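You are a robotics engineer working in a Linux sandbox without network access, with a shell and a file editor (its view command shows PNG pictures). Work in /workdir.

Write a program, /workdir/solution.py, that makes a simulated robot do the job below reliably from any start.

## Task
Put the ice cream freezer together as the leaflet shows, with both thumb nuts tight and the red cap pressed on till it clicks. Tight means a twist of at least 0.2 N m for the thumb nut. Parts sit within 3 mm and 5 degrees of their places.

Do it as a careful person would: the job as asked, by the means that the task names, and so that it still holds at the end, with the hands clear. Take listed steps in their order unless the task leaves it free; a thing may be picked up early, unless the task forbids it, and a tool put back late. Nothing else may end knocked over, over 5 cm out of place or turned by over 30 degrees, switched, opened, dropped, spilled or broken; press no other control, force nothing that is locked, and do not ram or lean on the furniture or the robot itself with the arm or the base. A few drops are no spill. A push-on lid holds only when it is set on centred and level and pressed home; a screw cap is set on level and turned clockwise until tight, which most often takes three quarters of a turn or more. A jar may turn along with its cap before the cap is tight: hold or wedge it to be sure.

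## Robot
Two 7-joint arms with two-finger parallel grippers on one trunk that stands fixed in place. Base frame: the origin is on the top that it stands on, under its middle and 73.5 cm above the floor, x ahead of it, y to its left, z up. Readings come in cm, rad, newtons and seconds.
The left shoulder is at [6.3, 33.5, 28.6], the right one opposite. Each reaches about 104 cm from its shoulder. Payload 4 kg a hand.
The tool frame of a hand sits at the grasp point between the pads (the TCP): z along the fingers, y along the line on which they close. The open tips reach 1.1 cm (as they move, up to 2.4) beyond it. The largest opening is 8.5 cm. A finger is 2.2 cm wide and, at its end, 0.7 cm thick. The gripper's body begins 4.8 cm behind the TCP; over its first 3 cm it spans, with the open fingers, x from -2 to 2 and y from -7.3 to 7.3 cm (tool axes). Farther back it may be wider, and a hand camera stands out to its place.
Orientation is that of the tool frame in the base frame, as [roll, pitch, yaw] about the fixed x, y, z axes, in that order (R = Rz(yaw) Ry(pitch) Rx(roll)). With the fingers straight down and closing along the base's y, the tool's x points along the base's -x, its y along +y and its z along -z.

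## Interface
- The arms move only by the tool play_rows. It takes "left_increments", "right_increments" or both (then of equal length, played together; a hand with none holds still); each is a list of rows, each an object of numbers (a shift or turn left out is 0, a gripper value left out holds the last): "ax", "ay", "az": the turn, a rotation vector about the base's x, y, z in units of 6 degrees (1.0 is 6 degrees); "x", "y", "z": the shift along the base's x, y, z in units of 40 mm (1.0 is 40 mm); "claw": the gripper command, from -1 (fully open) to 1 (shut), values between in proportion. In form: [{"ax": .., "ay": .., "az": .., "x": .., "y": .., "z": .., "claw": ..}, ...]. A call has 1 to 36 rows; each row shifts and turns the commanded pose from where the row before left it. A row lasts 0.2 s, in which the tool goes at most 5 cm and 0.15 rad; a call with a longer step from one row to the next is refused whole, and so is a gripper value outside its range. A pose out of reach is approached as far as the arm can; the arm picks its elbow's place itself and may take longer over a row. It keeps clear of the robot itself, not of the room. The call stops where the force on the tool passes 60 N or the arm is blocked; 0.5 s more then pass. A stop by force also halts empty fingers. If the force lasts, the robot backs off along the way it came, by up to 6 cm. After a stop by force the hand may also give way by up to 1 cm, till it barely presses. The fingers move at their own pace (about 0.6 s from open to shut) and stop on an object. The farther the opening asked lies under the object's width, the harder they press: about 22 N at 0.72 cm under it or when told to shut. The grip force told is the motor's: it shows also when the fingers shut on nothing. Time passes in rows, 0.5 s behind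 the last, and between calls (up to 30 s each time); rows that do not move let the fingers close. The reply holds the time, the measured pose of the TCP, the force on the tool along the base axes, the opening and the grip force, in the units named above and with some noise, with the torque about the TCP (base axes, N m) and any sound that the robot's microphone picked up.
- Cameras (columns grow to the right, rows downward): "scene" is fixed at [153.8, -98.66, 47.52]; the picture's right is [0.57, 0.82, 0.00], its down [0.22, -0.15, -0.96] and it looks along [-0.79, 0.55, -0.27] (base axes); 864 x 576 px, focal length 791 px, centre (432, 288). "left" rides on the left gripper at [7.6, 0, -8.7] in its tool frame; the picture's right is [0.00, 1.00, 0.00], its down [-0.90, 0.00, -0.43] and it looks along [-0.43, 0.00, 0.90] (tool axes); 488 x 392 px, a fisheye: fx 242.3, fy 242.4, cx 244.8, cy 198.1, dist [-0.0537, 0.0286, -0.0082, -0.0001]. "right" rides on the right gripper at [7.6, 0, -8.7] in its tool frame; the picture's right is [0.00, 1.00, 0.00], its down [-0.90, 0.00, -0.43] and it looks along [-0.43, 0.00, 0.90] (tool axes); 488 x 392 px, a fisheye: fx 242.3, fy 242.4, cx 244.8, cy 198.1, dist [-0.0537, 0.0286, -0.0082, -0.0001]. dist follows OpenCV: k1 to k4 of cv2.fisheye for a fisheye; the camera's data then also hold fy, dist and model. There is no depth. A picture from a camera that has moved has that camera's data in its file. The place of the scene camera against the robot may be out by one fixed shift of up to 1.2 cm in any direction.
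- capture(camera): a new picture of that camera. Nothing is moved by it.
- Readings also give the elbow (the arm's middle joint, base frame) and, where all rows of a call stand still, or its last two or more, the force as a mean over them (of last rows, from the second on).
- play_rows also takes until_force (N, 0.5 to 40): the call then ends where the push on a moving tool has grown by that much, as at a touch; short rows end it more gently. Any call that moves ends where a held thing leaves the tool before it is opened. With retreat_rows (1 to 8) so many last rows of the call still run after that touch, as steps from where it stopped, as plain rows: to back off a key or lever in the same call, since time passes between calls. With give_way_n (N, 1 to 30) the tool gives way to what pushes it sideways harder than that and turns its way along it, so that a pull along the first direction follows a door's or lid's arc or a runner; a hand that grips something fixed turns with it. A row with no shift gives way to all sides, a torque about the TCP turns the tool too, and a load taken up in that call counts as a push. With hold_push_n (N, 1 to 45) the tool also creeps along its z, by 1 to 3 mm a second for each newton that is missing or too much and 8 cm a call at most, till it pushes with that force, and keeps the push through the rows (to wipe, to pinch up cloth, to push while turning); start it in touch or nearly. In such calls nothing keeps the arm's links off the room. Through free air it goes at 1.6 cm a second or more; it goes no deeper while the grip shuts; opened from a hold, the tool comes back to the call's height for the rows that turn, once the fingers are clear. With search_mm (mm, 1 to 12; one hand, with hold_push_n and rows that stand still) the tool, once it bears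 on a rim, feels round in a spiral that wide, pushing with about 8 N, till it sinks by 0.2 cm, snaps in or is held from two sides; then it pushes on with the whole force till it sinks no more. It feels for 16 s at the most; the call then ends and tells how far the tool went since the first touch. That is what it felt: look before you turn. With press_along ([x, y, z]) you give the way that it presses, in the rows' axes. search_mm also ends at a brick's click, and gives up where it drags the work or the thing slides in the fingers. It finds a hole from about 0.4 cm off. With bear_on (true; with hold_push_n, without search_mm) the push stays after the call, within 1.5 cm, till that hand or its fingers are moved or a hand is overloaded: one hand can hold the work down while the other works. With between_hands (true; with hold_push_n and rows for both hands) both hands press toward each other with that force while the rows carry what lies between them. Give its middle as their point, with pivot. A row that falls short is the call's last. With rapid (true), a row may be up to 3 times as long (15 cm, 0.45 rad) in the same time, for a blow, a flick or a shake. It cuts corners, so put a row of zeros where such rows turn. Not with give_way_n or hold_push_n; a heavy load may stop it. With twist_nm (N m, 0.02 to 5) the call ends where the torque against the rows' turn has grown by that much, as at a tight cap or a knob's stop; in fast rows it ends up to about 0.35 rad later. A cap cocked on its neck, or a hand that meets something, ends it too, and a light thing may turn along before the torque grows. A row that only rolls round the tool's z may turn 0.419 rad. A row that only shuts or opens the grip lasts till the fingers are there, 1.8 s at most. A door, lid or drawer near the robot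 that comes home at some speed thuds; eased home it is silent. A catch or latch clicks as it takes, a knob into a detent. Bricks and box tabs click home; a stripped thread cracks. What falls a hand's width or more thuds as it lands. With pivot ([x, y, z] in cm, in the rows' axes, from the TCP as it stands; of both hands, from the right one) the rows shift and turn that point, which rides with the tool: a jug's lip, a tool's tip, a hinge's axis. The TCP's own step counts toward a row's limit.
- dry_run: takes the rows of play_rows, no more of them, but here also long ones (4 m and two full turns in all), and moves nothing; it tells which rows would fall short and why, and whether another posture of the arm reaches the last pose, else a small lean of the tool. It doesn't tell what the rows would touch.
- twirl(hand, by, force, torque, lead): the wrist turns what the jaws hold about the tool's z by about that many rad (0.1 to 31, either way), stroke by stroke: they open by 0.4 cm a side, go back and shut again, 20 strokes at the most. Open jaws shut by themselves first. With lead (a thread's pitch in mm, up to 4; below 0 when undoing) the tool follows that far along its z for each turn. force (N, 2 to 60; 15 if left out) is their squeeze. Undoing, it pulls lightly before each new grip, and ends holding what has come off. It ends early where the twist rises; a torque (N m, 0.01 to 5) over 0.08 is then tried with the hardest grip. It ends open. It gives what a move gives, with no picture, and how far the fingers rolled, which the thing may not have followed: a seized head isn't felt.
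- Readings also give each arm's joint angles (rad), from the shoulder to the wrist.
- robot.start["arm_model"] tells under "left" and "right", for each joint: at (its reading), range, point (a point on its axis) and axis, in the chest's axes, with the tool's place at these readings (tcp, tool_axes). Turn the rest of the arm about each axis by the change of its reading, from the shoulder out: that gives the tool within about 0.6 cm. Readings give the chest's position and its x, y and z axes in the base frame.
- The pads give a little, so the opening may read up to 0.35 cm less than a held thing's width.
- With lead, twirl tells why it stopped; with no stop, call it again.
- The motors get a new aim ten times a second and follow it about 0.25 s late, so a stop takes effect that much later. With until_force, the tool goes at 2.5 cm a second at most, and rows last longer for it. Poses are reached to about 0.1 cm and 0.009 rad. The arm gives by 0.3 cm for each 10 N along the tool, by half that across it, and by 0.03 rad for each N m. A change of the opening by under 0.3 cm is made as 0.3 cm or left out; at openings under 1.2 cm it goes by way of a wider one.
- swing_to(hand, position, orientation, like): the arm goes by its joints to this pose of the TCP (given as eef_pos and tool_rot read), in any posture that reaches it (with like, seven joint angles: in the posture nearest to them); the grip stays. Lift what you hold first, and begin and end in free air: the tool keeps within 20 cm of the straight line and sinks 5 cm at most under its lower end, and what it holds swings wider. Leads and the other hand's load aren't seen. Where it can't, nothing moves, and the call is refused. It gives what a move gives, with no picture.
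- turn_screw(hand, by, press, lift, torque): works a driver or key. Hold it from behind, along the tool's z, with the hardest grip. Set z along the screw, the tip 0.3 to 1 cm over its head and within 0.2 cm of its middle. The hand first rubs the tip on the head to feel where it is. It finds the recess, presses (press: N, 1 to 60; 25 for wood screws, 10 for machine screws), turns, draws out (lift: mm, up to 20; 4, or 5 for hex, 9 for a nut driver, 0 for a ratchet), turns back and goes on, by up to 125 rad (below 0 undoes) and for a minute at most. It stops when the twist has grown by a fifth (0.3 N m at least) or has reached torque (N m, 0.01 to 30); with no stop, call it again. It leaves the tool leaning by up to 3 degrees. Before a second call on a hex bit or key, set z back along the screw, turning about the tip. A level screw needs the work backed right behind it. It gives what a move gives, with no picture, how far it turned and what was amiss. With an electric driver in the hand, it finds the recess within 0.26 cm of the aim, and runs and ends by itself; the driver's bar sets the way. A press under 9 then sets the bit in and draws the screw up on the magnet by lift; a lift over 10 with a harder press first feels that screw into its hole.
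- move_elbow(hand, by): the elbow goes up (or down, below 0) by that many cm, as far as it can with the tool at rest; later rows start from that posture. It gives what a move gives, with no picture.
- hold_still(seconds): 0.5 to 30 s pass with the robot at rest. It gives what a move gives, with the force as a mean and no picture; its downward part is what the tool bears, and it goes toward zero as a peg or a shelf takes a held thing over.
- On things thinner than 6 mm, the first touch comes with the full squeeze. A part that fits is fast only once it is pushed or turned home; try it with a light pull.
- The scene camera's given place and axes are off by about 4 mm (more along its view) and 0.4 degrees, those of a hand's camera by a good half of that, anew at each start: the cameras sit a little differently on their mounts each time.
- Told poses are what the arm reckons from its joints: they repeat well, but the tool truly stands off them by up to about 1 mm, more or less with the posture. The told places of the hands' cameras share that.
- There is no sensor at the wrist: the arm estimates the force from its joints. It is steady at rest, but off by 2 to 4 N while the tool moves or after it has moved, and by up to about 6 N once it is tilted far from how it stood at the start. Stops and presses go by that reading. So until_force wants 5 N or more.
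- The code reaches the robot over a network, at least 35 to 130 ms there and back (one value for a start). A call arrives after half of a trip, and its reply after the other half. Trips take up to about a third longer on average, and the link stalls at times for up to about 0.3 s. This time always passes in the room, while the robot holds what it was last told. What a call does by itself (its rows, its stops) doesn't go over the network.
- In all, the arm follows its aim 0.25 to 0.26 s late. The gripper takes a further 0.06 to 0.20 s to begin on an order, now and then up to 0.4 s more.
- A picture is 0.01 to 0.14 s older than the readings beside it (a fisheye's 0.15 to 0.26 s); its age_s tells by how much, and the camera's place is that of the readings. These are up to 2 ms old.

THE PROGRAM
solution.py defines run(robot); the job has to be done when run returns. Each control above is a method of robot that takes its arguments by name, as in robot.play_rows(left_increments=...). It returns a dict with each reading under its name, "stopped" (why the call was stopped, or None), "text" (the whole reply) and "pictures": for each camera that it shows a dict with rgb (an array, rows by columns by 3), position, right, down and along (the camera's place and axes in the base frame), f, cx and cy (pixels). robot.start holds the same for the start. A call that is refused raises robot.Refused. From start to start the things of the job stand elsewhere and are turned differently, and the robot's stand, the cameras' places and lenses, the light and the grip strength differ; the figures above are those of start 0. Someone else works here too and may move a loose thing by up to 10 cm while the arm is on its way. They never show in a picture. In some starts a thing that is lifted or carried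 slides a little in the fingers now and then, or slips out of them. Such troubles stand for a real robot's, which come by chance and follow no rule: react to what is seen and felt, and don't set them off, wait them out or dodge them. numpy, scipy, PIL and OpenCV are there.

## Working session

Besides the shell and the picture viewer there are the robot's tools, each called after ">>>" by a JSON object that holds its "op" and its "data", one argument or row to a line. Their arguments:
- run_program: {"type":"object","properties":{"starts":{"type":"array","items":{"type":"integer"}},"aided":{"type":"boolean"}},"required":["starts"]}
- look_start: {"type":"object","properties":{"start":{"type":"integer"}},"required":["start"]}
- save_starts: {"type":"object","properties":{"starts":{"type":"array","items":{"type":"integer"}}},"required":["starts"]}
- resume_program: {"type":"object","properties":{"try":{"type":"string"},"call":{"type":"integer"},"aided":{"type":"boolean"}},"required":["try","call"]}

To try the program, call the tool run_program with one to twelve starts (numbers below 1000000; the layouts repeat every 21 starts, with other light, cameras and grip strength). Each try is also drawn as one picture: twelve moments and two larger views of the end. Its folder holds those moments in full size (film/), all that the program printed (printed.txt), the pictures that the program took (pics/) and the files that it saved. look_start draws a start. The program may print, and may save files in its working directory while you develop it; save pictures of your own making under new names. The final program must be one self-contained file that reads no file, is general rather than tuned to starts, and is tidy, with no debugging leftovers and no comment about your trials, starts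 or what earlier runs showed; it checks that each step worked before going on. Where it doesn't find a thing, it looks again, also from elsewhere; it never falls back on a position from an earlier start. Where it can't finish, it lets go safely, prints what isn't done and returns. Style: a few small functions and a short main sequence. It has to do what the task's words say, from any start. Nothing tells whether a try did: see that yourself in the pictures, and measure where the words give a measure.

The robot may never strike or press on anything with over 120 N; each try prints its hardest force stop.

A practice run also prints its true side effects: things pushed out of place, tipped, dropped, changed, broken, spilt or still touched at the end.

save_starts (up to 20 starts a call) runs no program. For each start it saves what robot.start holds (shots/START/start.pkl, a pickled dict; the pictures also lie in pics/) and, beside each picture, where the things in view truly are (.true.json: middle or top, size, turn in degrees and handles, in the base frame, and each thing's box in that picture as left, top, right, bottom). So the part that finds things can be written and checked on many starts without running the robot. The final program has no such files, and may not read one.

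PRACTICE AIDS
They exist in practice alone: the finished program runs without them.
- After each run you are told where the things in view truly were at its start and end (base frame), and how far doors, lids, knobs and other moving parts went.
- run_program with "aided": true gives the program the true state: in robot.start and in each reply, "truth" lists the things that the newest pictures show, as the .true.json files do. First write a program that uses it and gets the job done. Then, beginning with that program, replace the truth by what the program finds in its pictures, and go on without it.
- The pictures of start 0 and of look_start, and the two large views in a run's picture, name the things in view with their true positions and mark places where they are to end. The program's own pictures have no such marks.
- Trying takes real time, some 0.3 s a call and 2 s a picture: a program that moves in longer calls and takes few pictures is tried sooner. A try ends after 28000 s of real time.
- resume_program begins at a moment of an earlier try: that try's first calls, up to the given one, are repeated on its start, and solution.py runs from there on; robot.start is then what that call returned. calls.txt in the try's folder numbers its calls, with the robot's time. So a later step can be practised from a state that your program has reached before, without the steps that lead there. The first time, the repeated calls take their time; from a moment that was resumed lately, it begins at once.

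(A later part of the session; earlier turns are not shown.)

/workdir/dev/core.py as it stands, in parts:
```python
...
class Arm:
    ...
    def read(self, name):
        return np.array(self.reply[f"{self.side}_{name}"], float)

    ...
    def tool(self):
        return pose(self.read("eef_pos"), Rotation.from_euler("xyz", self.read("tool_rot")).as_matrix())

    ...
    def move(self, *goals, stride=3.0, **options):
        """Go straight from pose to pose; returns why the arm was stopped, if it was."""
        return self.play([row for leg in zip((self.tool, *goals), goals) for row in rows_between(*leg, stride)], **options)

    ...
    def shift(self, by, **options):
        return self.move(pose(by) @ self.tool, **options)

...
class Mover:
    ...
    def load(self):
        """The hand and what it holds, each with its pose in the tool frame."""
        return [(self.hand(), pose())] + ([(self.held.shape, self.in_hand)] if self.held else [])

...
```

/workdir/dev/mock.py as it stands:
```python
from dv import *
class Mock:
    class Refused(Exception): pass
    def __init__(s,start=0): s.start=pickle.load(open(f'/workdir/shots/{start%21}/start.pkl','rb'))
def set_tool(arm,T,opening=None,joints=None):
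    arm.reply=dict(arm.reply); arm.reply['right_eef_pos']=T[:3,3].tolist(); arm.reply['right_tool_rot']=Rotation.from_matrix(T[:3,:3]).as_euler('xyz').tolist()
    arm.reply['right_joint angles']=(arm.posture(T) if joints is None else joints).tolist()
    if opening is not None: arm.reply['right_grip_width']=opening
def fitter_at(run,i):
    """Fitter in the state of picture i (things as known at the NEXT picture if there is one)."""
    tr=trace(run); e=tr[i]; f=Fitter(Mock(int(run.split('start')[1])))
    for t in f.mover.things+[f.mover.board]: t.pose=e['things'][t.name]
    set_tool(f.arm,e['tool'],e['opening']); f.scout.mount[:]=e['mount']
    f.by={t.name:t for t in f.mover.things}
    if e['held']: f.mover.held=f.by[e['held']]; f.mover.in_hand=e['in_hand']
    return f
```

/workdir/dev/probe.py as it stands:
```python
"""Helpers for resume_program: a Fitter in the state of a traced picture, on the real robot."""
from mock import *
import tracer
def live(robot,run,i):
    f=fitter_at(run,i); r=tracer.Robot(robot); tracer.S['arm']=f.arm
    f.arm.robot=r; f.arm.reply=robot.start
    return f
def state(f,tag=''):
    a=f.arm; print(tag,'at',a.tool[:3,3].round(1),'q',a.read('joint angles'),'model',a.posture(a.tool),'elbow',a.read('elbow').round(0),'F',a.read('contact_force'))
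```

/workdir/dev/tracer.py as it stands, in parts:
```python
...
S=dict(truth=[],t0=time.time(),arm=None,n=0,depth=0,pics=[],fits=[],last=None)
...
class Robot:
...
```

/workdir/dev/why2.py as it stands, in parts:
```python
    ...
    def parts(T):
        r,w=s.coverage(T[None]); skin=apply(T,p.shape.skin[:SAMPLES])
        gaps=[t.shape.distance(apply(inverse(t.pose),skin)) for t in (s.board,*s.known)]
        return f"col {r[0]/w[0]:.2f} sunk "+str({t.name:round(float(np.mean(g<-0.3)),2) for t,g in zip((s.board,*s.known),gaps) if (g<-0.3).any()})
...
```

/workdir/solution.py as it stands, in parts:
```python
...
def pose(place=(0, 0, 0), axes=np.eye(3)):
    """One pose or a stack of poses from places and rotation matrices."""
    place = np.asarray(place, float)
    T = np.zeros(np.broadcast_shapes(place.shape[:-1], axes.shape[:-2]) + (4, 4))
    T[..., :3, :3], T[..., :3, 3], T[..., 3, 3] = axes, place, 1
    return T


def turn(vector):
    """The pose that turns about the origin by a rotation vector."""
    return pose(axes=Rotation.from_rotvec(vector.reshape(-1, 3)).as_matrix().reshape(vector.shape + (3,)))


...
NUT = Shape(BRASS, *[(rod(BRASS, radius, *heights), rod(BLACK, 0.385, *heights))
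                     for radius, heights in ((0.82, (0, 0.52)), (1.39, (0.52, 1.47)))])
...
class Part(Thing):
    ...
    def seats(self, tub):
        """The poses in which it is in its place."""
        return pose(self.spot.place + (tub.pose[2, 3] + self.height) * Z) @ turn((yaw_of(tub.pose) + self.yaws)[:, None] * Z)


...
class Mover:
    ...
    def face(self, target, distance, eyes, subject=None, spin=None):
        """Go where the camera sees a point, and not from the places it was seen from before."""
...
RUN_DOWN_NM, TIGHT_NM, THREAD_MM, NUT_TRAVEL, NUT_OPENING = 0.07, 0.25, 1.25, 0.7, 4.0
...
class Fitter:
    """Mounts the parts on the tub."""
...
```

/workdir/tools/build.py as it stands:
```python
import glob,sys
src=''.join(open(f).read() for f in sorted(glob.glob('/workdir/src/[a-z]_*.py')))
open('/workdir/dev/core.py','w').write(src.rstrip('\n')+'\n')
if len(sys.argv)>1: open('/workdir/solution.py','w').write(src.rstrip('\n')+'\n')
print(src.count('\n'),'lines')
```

View /workdir/runs/063_start114/film.png

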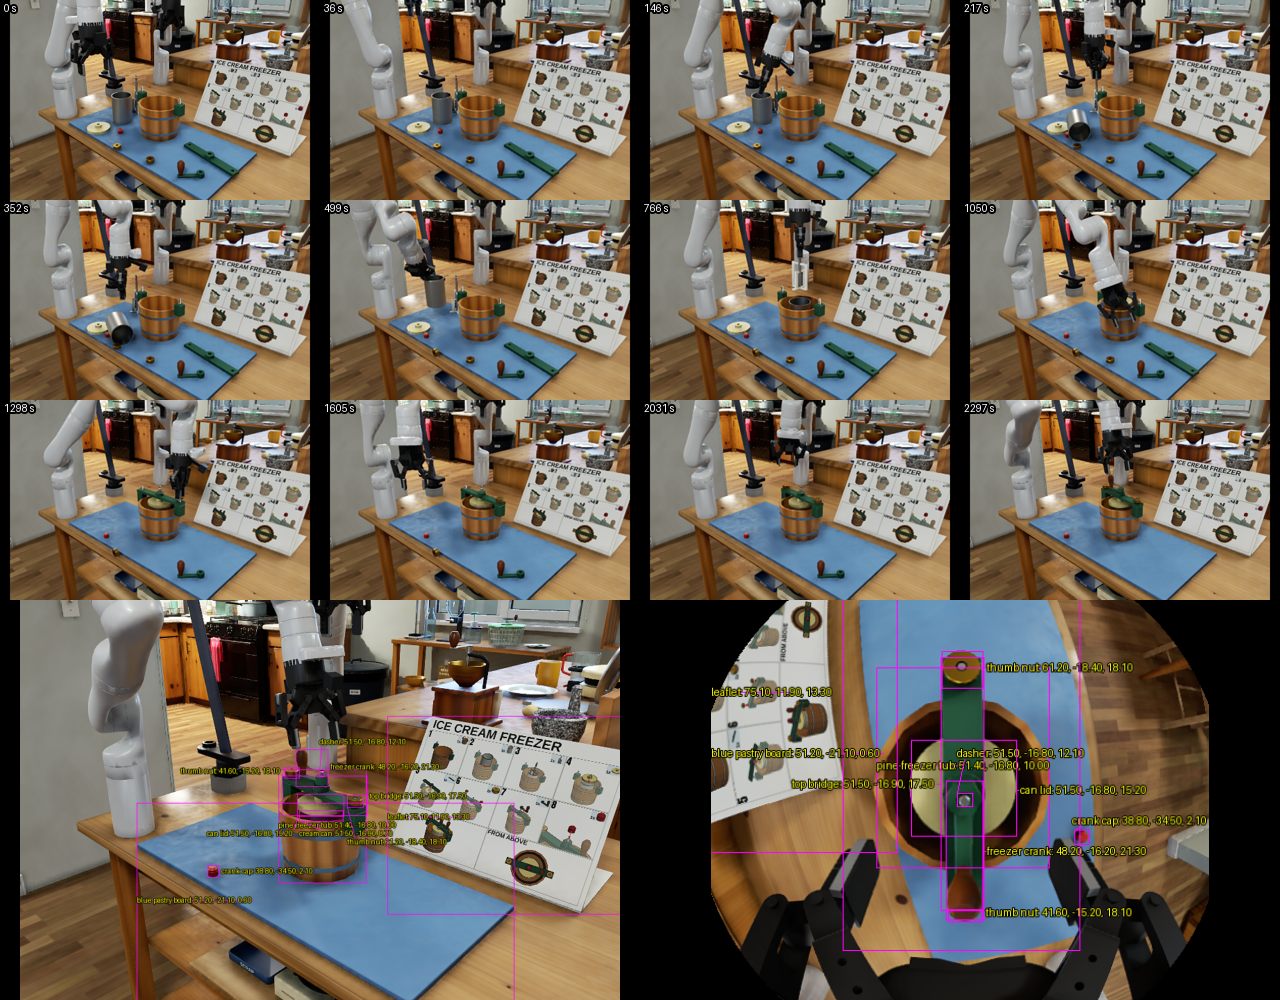

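View /workdir/runs/063_start117/film.png

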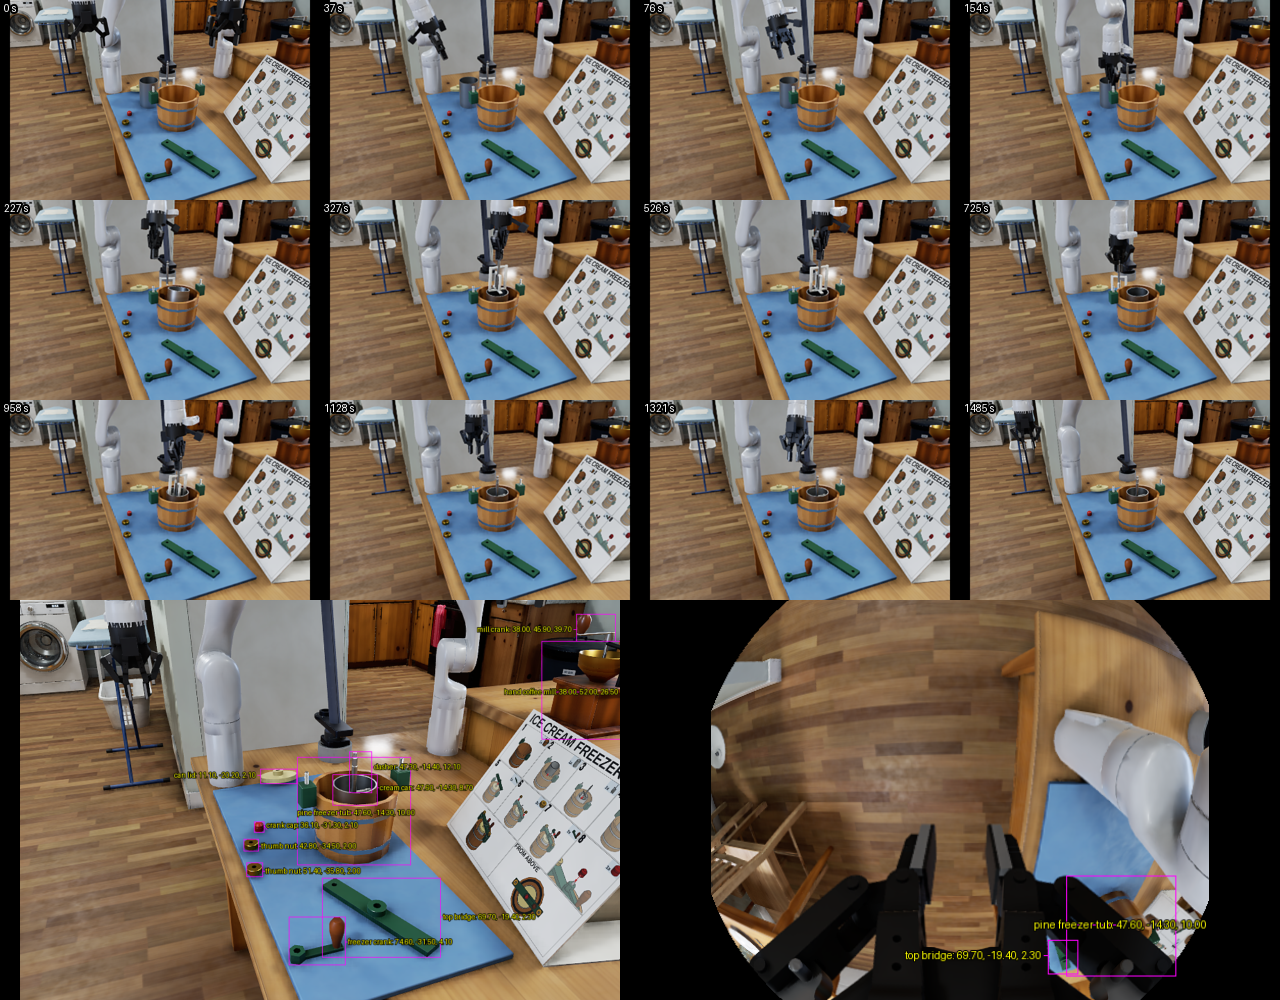

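```bash
cd /workdir && grep -n capture runs/063_start114/calls.txt | tail -14 | tr '\n' ';'; echo; sed -n 868,912p runs/063_start114/calls.txt | tr '\n' ';'; echo; python - <<'EOF'
import json,glob,os,numpy as np
np.set_printoptions(precision=2,suppress=True)
fs=sorted(glob.glob('/workdir/runs/063_start114/pics/*_right.json'),key=lambda f:int(os.path.basename(f).split('_')[0]))
for f in fs[-22:]:
    p=json.load(open(f)); print(os.path.basename(f),p['position'],p['right'],p['along'])
EOF
```

```text
831:831 2056.3 s capture;834:834 2060.0 s capture;840:840 2079.6 s capture;846:846 2089.2 s capture;855:855 2113.2 s capture;858:858 2116.1 s capture;867:867 2135.4 s capture;870:870 2143.6 s capture;873:873 2151.4 s capture;876:876 2159.7 s capture;879:879 2167.7 s capture;882:882 2176.4 s capture;885:885 2186.0 s capture;888:888 2195.4 s capture;
868 2142.3 s play_rows;869 2143.5 s hold_still;870 2143.6 s capture;871 2150.1 s play_rows;872 2151.3 s hold_still;873 2151.4 s capture;874 2158.5 s play_rows;875 2159.6 s hold_still;876 2159.7 s capture;877 2166.4 s play_rows;878 2167.6 s hold_still;879 2167.7 s capture;880 2175.2 s play_rows;881 2176.3 s hold_still;882 2176.4 s capture;883 2184.8 s play_rows;884 2185.9 s hold_still;885 2186.0 s capture;886 2194.1 s play_rows;887 2195.2 s hold_still;888 2195.4 s capture;889 2203.8 s play_rows;890 2204.9 s play_rows;891 2206.7 s play_rows;892 2207.6 s play_rows;893 2208.5 s move_elbow;894 2209.6 s play_rows;895 2210.4 s play_rows;896 2211.4 s move_elbow;897 2212.2 s play_rows;898 2213.2 s move_elbow;899 2214.5 s play_rows;900 2215.3 s play_rows;901 2216.2 s move_elbow;902 2217.2 s play_rows;903 2218.1 s move_elbow;904 2219.3 s play_rows;905 2220.2 s play_rows;906 2221.2 s move_elbow;907 2222.2 s play_rows;908 2223.1 s move_elbow;909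 2223.9 s play_rows;910 2224.8 s play_rows;911 2225.7 s move_elbow;912 2226.6 s play_rows;
837_right.json [37.23, -25.0, 35.79] [-0.7075, -0.6633, -0.2439] [-0.304, 0.5972, -0.7422]
855_right.json [47.84, -11.35, 28.88] [0.5289, -0.8486, 0.01] [-0.3521, -0.2302, -0.9073]
861_right.json [48.18, -11.78, 28.89] [0.4597, -0.888, 0.009] [-0.3705, -0.201, -0.9068]
867_right.json [48.37, -12.4, 28.87] [0.3877, -0.9218, 0.0085] [-0.3832, -0.1695, -0.908]
873_right.json [48.64, -12.99, 28.87] [0.3159, -0.9489, 0.0054] [-0.3944, -0.1365, -0.9088]
879_right.json [46.4, -9.75, 36.21] [0.6028, -0.7903, 0.1098] [-0.2805, -0.3387, -0.8981]
885_right.json [50.93, -22.42, 34.74] [-0.694, -0.7149, 0.0849] [-0.5487, 0.4489, -0.7052]
890_right.json [78.24, -41.66, 23.7] [-0.6603, -0.6765, -0.3263] [-0.0319, 0.4594, -0.8877]
893_right.json [80.72, -20.79, 22.89] [-0.0268, -0.9857, 0.1661] [-0.1485, -0.1604, -0.9758]
896_right.json [66.44, -40.83, 20.44] [-0.6564, -0.678, -0.3308] [-0.0313, 0.4625, -0.886]
902_right.json [82.03, -27.57, 20.9] [0.716, -0.6981, -0.0007] [-0.1282, -0.1304, -0.9832]
908_right.json [83.36, -26.24, 17.16] [0.7163, -0.6978, -0.0034] [-0.131, -0.1298, -0.9829]
917_right.json [55.6, -21.27, 35.48] [-0.151, -0.9885, 0.0093] [-0.1875, 0.0195, -0.9821]
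920_right.json [56.21, -17.82, 35.52] [-0.1512, -0.9885, 0.0048] [-0.1927, 0.0247, -0.9809]
929_right.json [56.14, -17.56, 32.79] [-0.168, -0.9858, 0.0061] [-0.1865, 0.0257, -0.9821]
933_right.json [56.04, -17.54, 32.61] [-0.1686, -0.9857, 0.0008] [-0.1914, 0.0319, -0.981]
936_right.json [56.14, -17.65, 32.91] [-0.1772, -0.9842, 0.006] [-0.1842, 0.0271, -0.9825]
939_right.json [56.08, -17.58, 32.75] [-0.1687, -0.9857, 0.0008] [-0.1885, 0.0314, -0.9816]
942_right.json [56.1, -17.57, 33.16] [-0.1686, -0.9857, 0.0008] [-0.1884, 0.0314, -0.9816]
945_right.json [56.08, -17.64, 33.46] [-0.177, -0.9842, 0.0005] [-0.1871, 0.0332, -0.9818]
948_right.json [55.98, -17.56, 33.29] [-0.1682, -0.9858, 0.0007] [-0.1871, 0.0313, -0.9819]
951_right.json [56.22, -17.55, 33.69] [-0.1761, -0.9843, 0.0083] [-0.1915, 0.0259, -0.9811]
```

```bash
cd /workdir && python - <<'EOF'
import cv2,glob,os,numpy as np
d='/workdir/runs/063_start117/pics/'
ids=[153,161,164,174,178,322,354,361,364,374,449,459,462,465,468,471,476,484,487,490]
ims=[]
for i in ids:
    im=cv2.resize(cv2.imread(d+f'{i:03d}_right.png'),(305,245),interpolation=cv2.INTER_AREA); cv2.putText(im,str(i),(3,14),0,0.5,(0,255,255),1); ims.append(im)
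cv2.imwrite('/workdir/tmp/a.png',np.vstack([np.hstack(ims[i:i+5]) for i in range(0,20,5)]))
EOF
grep capture runs/063_start117/calls.txt | awk '{printf "%s(%d) ",$1,$2}'
```

```text
5(10) 8(15) 11(20) 14(24) 18(31) 22(39) 25(45) 29(51) 34(64) 37(70) 40(76) 44(83) 48(118) 54(130) 57(134) 63(148) 69(157) 75(173) 78(177) 92(218) 95(221) 98(228) 101(232) 105(239) 109(245) 114(251) 120(266) 126(275) 133(294) 136(299) 145(321) 148(328) 151(335) 154(342) 157(350) 160(357) 163(364) 166(371) 169(378) 172(385) 175(393) 178(400) 181(407) 184(414) 187(422) 190(429) 193(436) 196(443) 199(451) 202(458) 205(466) 208(473) 211(481) 214(489) 217(496) 220(504) 223(512) 226(519) 229(527) 232(534) 235(542) 238(549) 241(557) 244(565) 247(572) 250(580) 253(588) 256(595) 259(604) 262(611) 265(619) 268(627) 271(635) 274(643) 277(651) 280(658) 290(692) 294(697) 299(704) 304(716) 310(725) 317(742) 320(746) 329(770) 332(778) 335(785) 338(792) 341(800) 344(807) 347(815) 350(822) 353(830) 356(837) 359(844) 362(852) 365(859) 368(867) 371(874) 374(881) 377(888) 380(895) 383(903) 386(910) 389(917) 392(924) 395(932) 398(940) 401(947) 410(980) 413(984) 416(989) 419(992) 422(1000) 427(1007) 434(1021) 437(1041) 440(1045) 444(1049) 447(1071) 450(1075) 454(1080) 458(1102) 463(1113) 466(1118) 469(1123) 472(1129) 475(1133) 480(1144) 483(1152) 488(1179) 495(1188) 500(1195) 503(1216) 506(1222) 509(1227) 512(1231) 516(1237) 519(1242) 522(1247) 525(1256) 529(1285) 533(1292) 536(1297) 539(1321) 543(1326) 546(1332) 549(1354) 552(1358) 557(1365) 563(1394) 568(1406) 571(1411) 574(1416) 578(1422) 581(1429) 584(1435) 589(1444) 592(1476) 595(1479) 598(1485) 
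```

View /workdir/tmp/a.png

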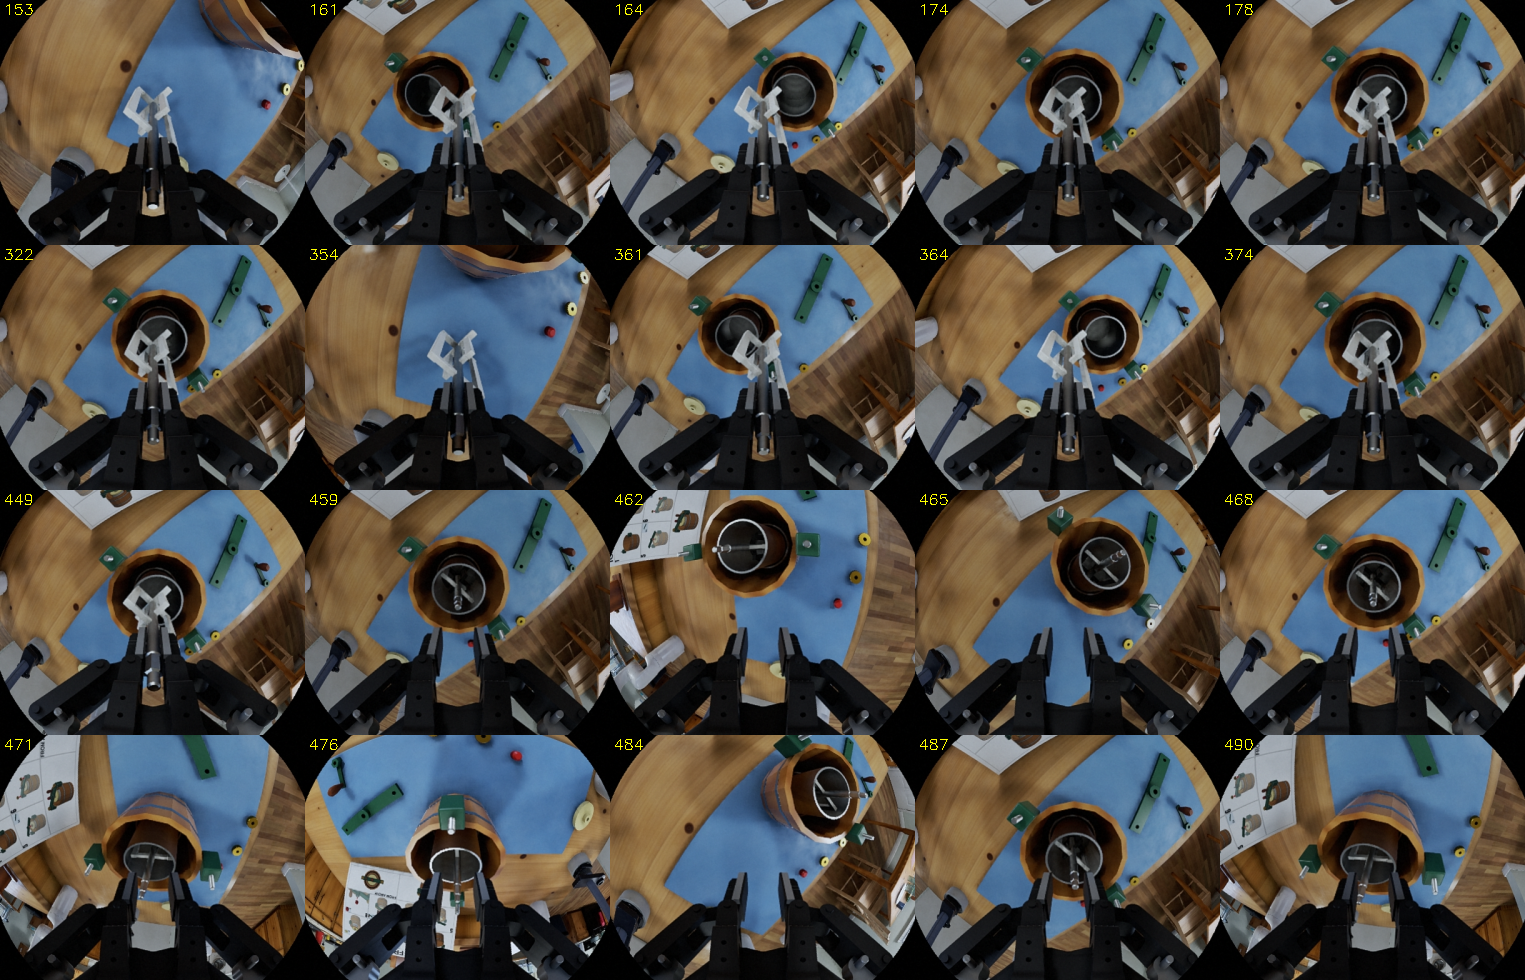

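```bash
cd /workdir && mkdir -p tmp/src_063 && cp src/* tmp/src_063/ && cp solution.py tmp/solution_063.py && cat > dev/p114.py <<'EOF'
from probe import *
import traceback
def world(f):
    f.by={t.name:t for t in f.mover.things}
    f.mover.board.pose=pose((51.2,-21.1,0))
    f.tub.pose=pose((51.4,-16.8,1.2))@turn(np.radians(-9)*Z)
    for p in f.parts[:7]:
        p.pose=p.seats(f.tub)[1 if p.name=='crank' else 0]; p.mounted=True; p.done=p.name!='crank'
        if p.shape is NUT: p.pose[2,3]-=NUT_TRAVEL
    f.parts[7].pose=pose((38.8,-34.5,1.2))
def run(robot):
    f=Fitter(Mock(114)); world(f); r=tracer.Robot(robot); tracer.S['arm']=f.arm; f.arm.robot=r; f.arm.reply=robot.start
    print(robot.start['text']); state(f,'start')
    for k in range(2):
        try: f.mover.face(np.array([51.5,-16.8,22.5]),17,[],f.by['crank'])
        except Trouble: print(traceback.format_exc()[-700:])
        state(f,'after'); print(f.arm.reply['text'])
EOF
echo "import sys; sys.path.insert(0,'/workdir/dev')
from p114 import run" > solution.py
```

```text
(no output)
```

>>> {"op": "resume_program", "data": {
  "try": "063_start114",
  "call": 891,
  "aided": true
}}

```text
start 114: the program ran to its end; ended at 1860 s after 6 calls; force stops 0; side effects: none; picture: runs/064_start114/film.png
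truly, at the start (base frame, cm): pine freezer tub middle [51.2, -17.1, 10.0], turned 0.0 degrees; cream can middle [32.2, -20.7, 7.3], turned 0.0 degrees; dasher middle [29.6, -9.6, 10.3], turned -29.0 degrees; can lid middle [30.9, -32.6, 2.4], turned 75.0 degrees; top bridge middle [76.8, -19.6, 2.3], turned 170.0 degrees; freezer crank middle [77.9, -31.7, 4.1], turned -134.0 degrees; thumb nut middle [48.4, -36.9, 2.0], turned 162.0 degrees; thumb nut middle [63.3, -34.7, 2.0], turned 159.0 degrees; crank cap middle [40.1, -28.6, 2.1], turned -119.0 degrees; blue pastry board middle [51.2, -21.1, 0.6], turned 0.0 degrees; leaflet middle [75.1, 11.9, 13.3], turned 1.0 degrees
truly, at the end (base frame, cm): pine freezer tub middle [50.2, -15.2, 10.0], turned -21.0 degrees; cream can middle [37.9, -18.8, 7.3], turned 13.0 degrees; dasher middle [50.1, -15.2, 11.7], turned -22.0 degrees; can lid middle [32.3, -29.7, 2.4], turned 79.0 degrees; top bridge middle [50.1, -15.2, 17.5], turned 159.0 degrees; freezer crank middle [48.8, -18.7, 6.8], turned 148.0 degrees; thumb nut middle [48.4, -36.9, 2.0], turned 162.0 degrees; thumb nut middle [68.4, -16.5, 2.0], turned -167.0 degrees; crank cap middle [40.1, -28.7, 2.1], turned -121.0 degrees; blue pastry board middle [51.2, -21.1, 0.6], turned 0.0 degrees
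ht_eef_pos: [49.23, -16.57, 27.99]
right_tool_rot: [-3.134, -0.267, -0.176]
right_contact_force: [1.8, 2.0, 0.2]
right_wrist_torque: [-0.28, 0.36, -0.14]
right_grip_width: 4.13
right_gripper_force: 0.1
right_joint angles: [-0.365, 0.529, -1.264, 1.679, 0.777, 1.222, -1.246]
right_elbow: [24.99, -41.3, 65.2]
right joints allow a turn about the tool's z of: [0.524, -4.712]
chest position: [-0.02, 0.0, 28.59]
chest axes: [[1.0, 0.0, 0.0], [0.0, 1.0, 0.0], [0.0, 0.0, 1.0]]
heard: thud
start at [ 49.2 -16.6  28. ] q [-0.36  0.53 -1.26  1.68  0.78  1.22 -1.25] model [ 0.46  0.24  0.    1.71  0.18  0.98 -0.73] elbow [ 25. -41.  65.] F [1.8 2.  0.2]
after at [ 47.2 -16.7  30.4] q [ 0.36  0.33 -0.02  1.46  0.01  1.35 -0.38] model [ 0.38  0.33  0.    1.46  0.    1.35 -0.37] elbow [ 19. -29.  68.] F [1.2 1.1 0.2]
time_s: 1859.4
left_eef_pos: [45.61, -4.53, 46.02]
left_tool_rot: [-3.119, 0.023, -3.14]
left_contact_force: [0.1, -0.2, -0.7]
left_wrist_torque: [0.09, 0.01, -0.11]
left_grip_width: 8.51
left_gripper_force: 0.1
left_joint angles: [0.805, 0.668, 0.215, 0.394, -0.154, 2.053, 2.429]
left_elbow: [24.6, 14.52, 61.49]
right_eef_pos: [47.17, -16.67, 30.44]
right_tool_rot: [3.14, 0.003, 0.006]
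right_contact_force: [1.2, 1.1, 0.2]
right_wrist_torque: [-0.02, 0.43, 0.02]
right_grip_width: 4.13
right_gripper_force: 0.1
right_joint angles: [0.361, 0.333, -0.019, 1.461, 0.007, 1.351, -0.375]
right_elbow: [19.1, -28.61, 68.31]
chest position: [-0.02, 0.0, 28.59]
chest axes: [[1.0, 0.0001, 0.0], [-0.0001, 1.0, 0.0], [0.0, 0.0, 1.0]]
after at [ 47.2 -16.8  30.4] q [ 0.36  0.33 -0.02  1.46  0.01  1.35 -0.38] model [ 0.37  0.33  0.    1.46  0.    1.35 -0.38] elbow [ 19. -29.  68.] F [ 1.7  1.2 -1.5]
time_s: 1860.2
left_eef_pos: [45.61, -4.54, 46.02]
left_tool_rot: [-3.119, 0.023, -3.14]
left_contact_force: [0.0, -0.2, -0.8]
left_wrist_torque: [0.09, 0.0, -0.11]
left_grip_width: 8.51
left_gripper_force: 0.0
left_joint angles: [0.805, 0.668, 0.215, 0.393, -0.154, 2.054, 2.429]
left_elbow: [24.6, 14.52, 61.49]
right_eef_pos: [47.24, -16.77, 30.44]
right_tool_rot: [3.141, 0.001, -0.005]
right_contact_force: [1.7, 1.2, -1.5]
right_wrist_torque: [-0.08, 0.42, -0.04]
right_grip_width: 4.13
right_gripper_force: 0.1
right_joint angles: [0.361, 0.333, -0.016, 1.461, 0.005, 1.349, -0.384]
right_elbow: [19.01, -28.7, 68.41]
right joints allow a turn about the tool's z of: [3.316, -4.363]
chest position: [-0.02, 0.0, 28.59]
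chest axes: [[1.0, 0.0, 0.0], [0.0, 1.0, 0.0], [0.0, 0.0, 1.0]]
```

```bash
cd /workdir && python tools/build.py x && head -8 runs/063_start114/calls.txt && for r in runs/06[23]_start*; do echo -n "$r "; head -5 $r/calls.txt | awk '{printf "%s/%s ",$2,$4}'; python -c "
import json;p=json.load(open('$r/pics/000_left.json'));print(p['position'],p['right'])"; done; python - <<'EOF'
import cv2,numpy as np,glob
fs=sorted(glob.glob('/workdir/runs/063_start114/film/*.png'))
ims=[cv2.imread(fs[i]) for i in (0,1,10,11)]
print(ims[0].shape)
cv2.imwrite('/workdir/tmp/a.png',np.vstack([np.hstack([im[:300] for im in ims[:2]]),np.hstack([im[:300] for im in ims[2:]])]))
EOF
```

```text
1534 lines
1 2.6 s play_rows
2 3.4 s play_rows
3 7.2 s swing_to
4 8.3 s hold_still
5 8.4 s capture
6 12.4 s play_rows
7 13.4 s move_elbow
8 14.5 s hold_still
runs/062_start100 1.8/play_rows 4.8/play_rows 8.4/swing_to 9.6/hold_still 9.7/capture [46.79, -3.06, 36.77] [0.001, 1.0, 0.0006]
runs/062_start101 1.5/play_rows 4.1/play_rows 8.0/swing_to 9.1/hold_still 9.2/capture [38.37, -3.64, 45.43] [0.0014, 1.0, 0.0001]
runs/062_start102 1.2/play_rows 3.3/play_rows 7.0/swing_to 8.1/hold_still 8.2/capture [38.36, 4.3, 48.01] [0.0004, 1.0, 0.0003]
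runs/062_start103 1.9/play_rows 5.0/play_rows 9.2/play_rows 10.0/move_elbow 11.1/hold_still [46.51, -4.18, 36.85] [-0.0003, 1.0, 0.0003]
runs/062_start104 1.5/play_rows 4.1/play_rows 8.4/swing_to 9.5/hold_still 9.5/capture [46.71, 0.48, 42.5] [-0.0013, 1.0, -0.0015]
runs/062_start105 1.7/play_rows 4.8/play_rows 9.1/swing_to 10.2/hold_still 10.3/capture [46.61, -3.77, 39.63] [-0.0025, 1.0, 0.0009]
runs/062_start106 1.2/play_rows 3.6/play_rows 8.8/play_rows 9.7/move_elbow 10.8/hold_still [38.47, 2.22, 48.23] [0.0007, 1.0, -0.0015]
runs/062_start107 1.3/play_rows 3.9/play_rows 7.8/swing_to 8.9/hold_still 8.9/capture [46.67, 1.51, 43.29] [0.0003, 1.0, 0.0007]
runs/062_start108 1.2/play_rows 4.8/play_rows 10.8/play_rows 11.8/hold_still 11.9/capture [45.94, -8.92, 40.39] [-0.0014, 1.0, -0.0005]
runs/062_start97 2.0/play_rows 4.5/play_rows 9.7/swing_to 10.8/hold_still 10.9/capture [46.68, 2.03, 39.38] [-0.0003, 1.0, -0.0015]
runs/062_start98 2.2/play_rows 4.5/play_rows 8.5/swing_to 9.6/hold_still 9.7/capture [38.48, -2.13, 45.05] [-0.0011, 1.0, -0.0002]
runs/062_start99 2.5/play_rows 4.7/play_rows 9.0/swing_to 10.1/hold_still 10.2/capture [46.68, 4.84, 39.61] [-0.0002, 1.0, 0.0002]
runs/063_start109 1.2/play_rows 4.0/play_rows 10.2/swing_to 11.3/hold_still 11.3/capture [46.73, -1.1, 42.56] [0.0006, 1.0, -0.0009]
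runs/063_start110 1.4/play_rows 3.9/play_rows 7.6/swing_to 8.6/hold_still 8.7/capture [38.41, -1.04, 44.74] [-0.0024, 1.0, 0.0016]
runs/063_start111 1.4/play_rows 4.5/play_rows 9.5/play_rows 10.4/move_elbow 11.5/hold_still [46.77, -2.61, 42.27] [-0.0002, 1.0, 0.0014]
runs/063_start112 1.2/play_rows 3.4/play_rows 9.2/swing_to 10.3/hold_still 10.4/capture [38.42, 1.49, 48.6] [-0.0004, 1.0, 0.0005]
runs/063_start113 1.2/play_rows 3.6/play_rows 7.4/swing_to 8.5/hold_still 8.6/capture [38.48, -1.29, 49.24] [-0.0021, 1.0, 0.0004]
runs/063_start114 2.6/play_rows 3.4/play_rows 7.2/swing_to 8.3/hold_still 8.4/capture [38.13, -4.88, 46.51] [-0.0011, 1.0, 0.0011]
runs/063_start115 1.0/play_rows 3.3/play_rows 8.4/swing_to 9.4/hold_still 9.4/capture [38.43, 2.88, 49.69] [-0.0013, 1.0, 0.0003]
runs/063_start116 1.6/play_rows 3.4/play_rows 9.7/swing_to 10.7/hold_still 10.8/capture [37.65, 7.97, 41.15] [0.0014, 1.0, 0.0005]
runs/063_start117 1.5/play_rows 4.2/play_rows 9.4/swing_to 10.5/hold_still 10.6/capture [46.6, -0.35, 42.97] [-0.0007, 1.0, 0.0007]
runs/063_start118 1.2/play_rows 3.8/play_rows 9.5/swing_to 10.6/hold_still 10.7/capture [38.38, 0.73, 48.34] [-0.0012, 1.0, -0.0001]
runs/063_start119 1.4/play_rows 3.7/play_rows 8.0/swing_to 9.1/hold_still 9.2/capture [38.49, 3.18, 45.19] [-0.0002, 1.0, 0.0007]
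runs/063_start120 1.5/play_rows 3.7/play_rows 7.5/swing_to 8.6/hold_still 8.7/capture [38.56, 1.59, 45.24] [0.0012, 1.0, -0.002]
(400, 640, 3)
```

View /workdir/tmp/a.png

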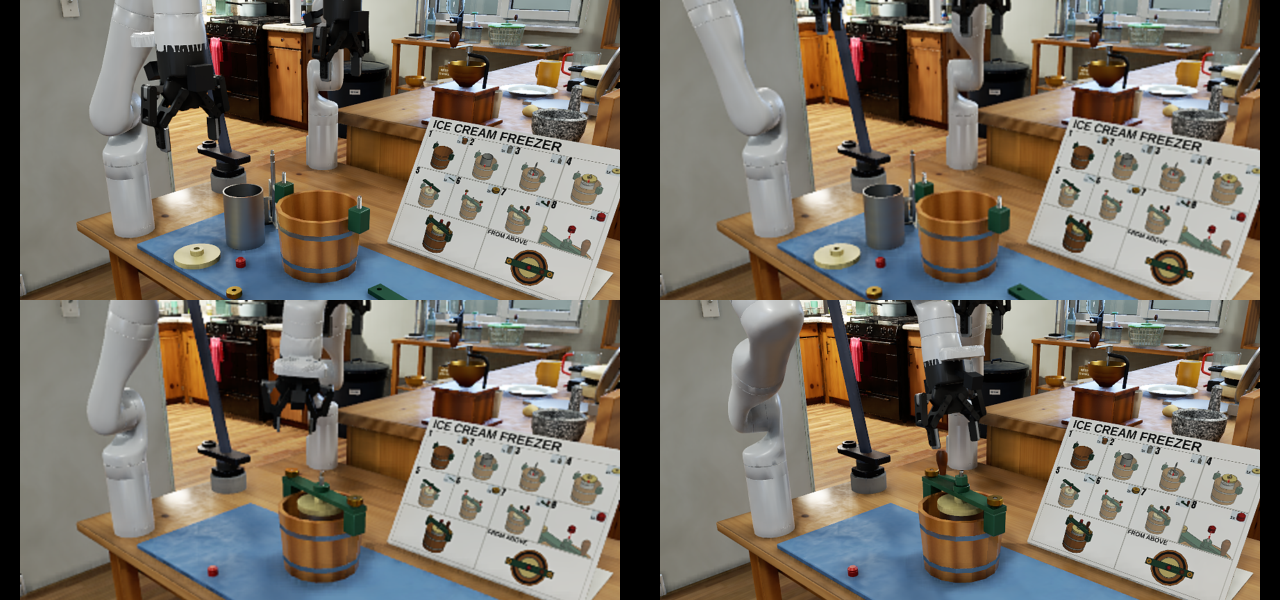

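```bash
cd /workdir && cat > dev/ppark.py <<'EOF'
from core import *
np.set_printoptions(precision=2,suppress=True,linewidth=170)
def run(robot):
    f=Fitter(robot); a=f.spare_arm
    print('start',a.tool[:3,3],a.read('joint angles'),'shoulder',a.shoulder,'right',f.arm.tool[:3,3],f.arm.shoulder); print(a.limits.T)
    print(a.shift((46-a.tool[2,3])*Z),a.tool[:3,3],a.read('joint angles'))
    print(a.move(pose((40,24,46),a.tool[:3,:3])),a.tool[:3,3],a.read('joint angles'))
    print([l for l in a.reply['text'].splitlines() if not l.startswith(('left_','right_','chest'))])
EOF
echo "import sys; sys.path.insert(0,'/workdir/dev')
from ppark import run" > solution.py
python - <<'EOF'
import pickle,numpy as np
np.set_printoptions(precision=2,suppress=True,linewidth=170)
for s in range(21):
    d=pickle.load(open(f'/workdir/shots/{s}/start.pkl','rb'))
    print(s,np.array(d['left_eef_pos']),np.array(d['left_joint angles']),np.array(d['right_eef_pos']),np.array(d['chest position']))
EOF
```

```text
0 [54.31  0.53 33.93] [ 0.54  0.7  -0.15  0.74  0.1   1.71  2.5 ] [ 41.85 -56.27  34.68] [-0.01 -0.   28.58]
1 [54.35  1.37 33.41] [ 0.52  0.69 -0.15  0.79  0.1   1.67  2.51] [ 44.93 -54.83  35.08] [ 0.01  0.01 28.57]
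2 [54.32 -1.61 32.09] [ 0.64  0.73  0.05  0.74 -0.04  1.67  2.54] [ 42.49 -47.55  35.98] [-0.01  0.02 28.58]
3 [54.28  0.86 28.14] [ 0.47  0.7  -0.27  0.94  0.17  1.51  2.46] [ 41.8  -52.72  34.3 ] [ 0.    0.02 28.59]
4 [54.32 -2.37 33.55] [ 0.55  0.77 -0.26  0.64  0.18  1.75  2.44] [ 42.63 -45.12  33.92] [ 0.02  0.   28.59]
5 [45.77  4.53 37.47] [ 0.43  0.45 -0.34  1.08  0.15  1.63  2.41] [ 34.86 -29.96  34.91] [-0.   -0.   28.59]
6 [45.98  0.98 38.21] [ 0.58  0.5  -0.18  0.96  0.09  1.69  2.41] [ 42.24 -52.23  38.55] [-0.01 -0.01 28.57]
7 [54.09  5.39 30.69] [ 0.34  0.64 -0.4   1.    0.23  1.54  2.48] [ 45.35 -50.19  33.09] [ 0.   -0.01 28.58]
8 [54.34  0.16 31.07] [ 0.47  0.72 -0.32  0.83  0.21  1.62  2.44] [ 43.13 -51.38  36.45] [ 0.01  0.   28.58]
9 [54.28 -3.04 28.05] [ 0.5   0.79 -0.38  0.81  0.27  1.58  2.37] [ 19.41 -64.23  31.66] [-0.02  0.   28.58]
10 [54.04  6.25 33.49] [ 0.28  0.64 -0.5   0.93  0.29  1.62  2.45] [ 33.26 -31.7   37.81] [ 0.02 -0.   28.58]
11 [45.8   3.23 38.48] [ 0.62  0.46 -0.03  1.02  0.01  1.67  2.49] [ 45.77 -40.47  30.68] [ 0.02  0.   28.58]
12 [54.23 -3.54 30.69] [ 0.67  0.76  0.06  0.72 -0.04  1.66  2.52] [ 44.32 -41.09  38.92] [-0.01  0.01 28.57]
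13 [54.16  5.04 32.92] [ 0.35  0.65 -0.39  0.92  0.23  1.61  2.48] [ 35.61 -29.04  34.16] [ 0.    0.01 28.58]
14 [45.83 -3.33 36.17] [ 0.78  0.57  0.1   0.91 -0.06  1.67  2.44] [ 49.22 -40.61  31.52] [ 0.01  0.01 28.58]
15 [54.31  0.33 33.04] [ 0.53  0.7  -0.16  0.77  0.11  1.68  2.5 ] [ 39.51 -43.76  35.39] [ 0.01 -0.01 28.58]
16 [45.85 -2.77 38.12] [ 0.77  0.56  0.09  0.85 -0.05  1.73  2.44] [ 43.46 -41.85  31.08] [-0.01 -0.   28.57]
17 [45.96  1.57 37.85] [ 0.58  0.49 -0.16  0.99  0.08  1.67  2.42] [ 38.91 -37.95  34.79] [ 0.01  0.01 28.57]
18 [46.   -0.91 36.28] [ 0.59  0.54 -0.22  0.97  0.11  1.64  2.37] [ 43.49 -47.69  31.12] [-0.   -0.   28.57]
19 [54.32 -2.74 28.28] [ 0.51  0.77 -0.33  0.82  0.23  1.57  2.39] [ 40.65 -52.5   30.36] [-0.01  0.   28.58]
20 [54.28  2.35 33.15] [ 0.47  0.68 -0.23  0.83  0.14  1.65  2.5 ] [ 45.44 -44.87  30.3 ] [-0.01  0.   28.56]
```

>>> {"op": "run_program", "data": {
  "starts": [114],
  "aided": true
}}

```text
start 114: the program ran to its end; ended at 3 s after 2 calls; force stops 0; side effects: none; picture: runs/065_start114/film.png
truly, at the start (base frame, cm): pine freezer tub middle [51.2, -17.1, 10.0], turned 0.0 degrees; cream can middle [32.2, -20.7, 7.3], turned 0.0 degrees; dasher middle [29.6, -9.6, 10.3], turned -29.0 degrees; can lid middle [30.9, -32.6, 2.4], turned 75.0 degrees; top bridge middle [76.8, -19.6, 2.3], turned 170.0 degrees; freezer crank middle [77.9, -31.7, 4.1], turned -134.0 degrees; thumb nut middle [48.4, -36.9, 2.0], turned 162.0 degrees; thumb nut middle [63.3, -34.7, 2.0], turned 159.0 degrees; crank cap middle [40.1, -28.6, 2.1], turned -119.0 degrees; blue pastry board middle [51.2, -21.1, 0.6], turned 0.0 degrees; leaflet middle [75.1, 11.9, 13.3], turned 1.0 degrees
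truly, at the end (base frame, cm): pine freezer tub middle [51.2, -17.1, 10.0], turned 0.0 degrees; cream can middle [32.2, -20.7, 7.3], turned 0.0 degrees; dasher middle [29.6, -9.6, 10.3], turned -29.0 degrees; can lid middle [30.9, -32.6, 2.4], turned 75.0 degrees; top bridge middle [76.8, -19.6, 2.3], turned 170.0 degrees; freezer crank middle [77.9, -31.7, 4.1], turned -134.0 degrees; thumb nut middle [48.4, -36.9, 2.0], turned 162.0 degrees; thumb nut middle [63.3, -34.7, 2.0], turned 159.0 degrees; crank cap middle [40.1, -28.6, 2.1], turned -119.0 degrees; blue pastry board middle [51.2, -21.1, 0.6], turned 0.0 degrees
start [45.71 -4.74 37.77] [ 0.8   0.6   0.1   0.8  -0.06  1.75  2.42] shoulder [ 5.97 33.   28.59] right [ 45.58 -41.51  31.57] [  5.99 -33.    28.59]
[[-3.05 -2.2  -3.05  0.03 -3.05 -2.04 -3.05]
 [ 3.05  2.2   3.05  2.53  3.05  2.04  3.05]]
 [45.63 -4.51 45.99] [ 0.81  0.67  0.25  0.4  -0.18  2.05  2.44]
 [45.62 -4.52 46.01] [ 0.81  0.67  0.25  0.4  -0.18  2.05  2.44]
['time_s: 3.4', 'left hand out of reach, approached as far as the arm can: row 1 (row 1: joint 6 at its end (1 is at the shoulder); short by 2.7 cm and 0.035 rad)', "left joints allow a turn about the tool's z of: [0.698, -5.411]"]
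```

>>> {"op": "save_starts", "data": {
  "starts": [114,117]
}}

```text
shots/114: start.pkl, pics/000_scene.true.json, pics/000_right.true.json, pics/000_left.true.json
shots/117: start.pkl, pics/000_scene.true.json, pics/000_right.true.json, pics/000_left.true.json
```

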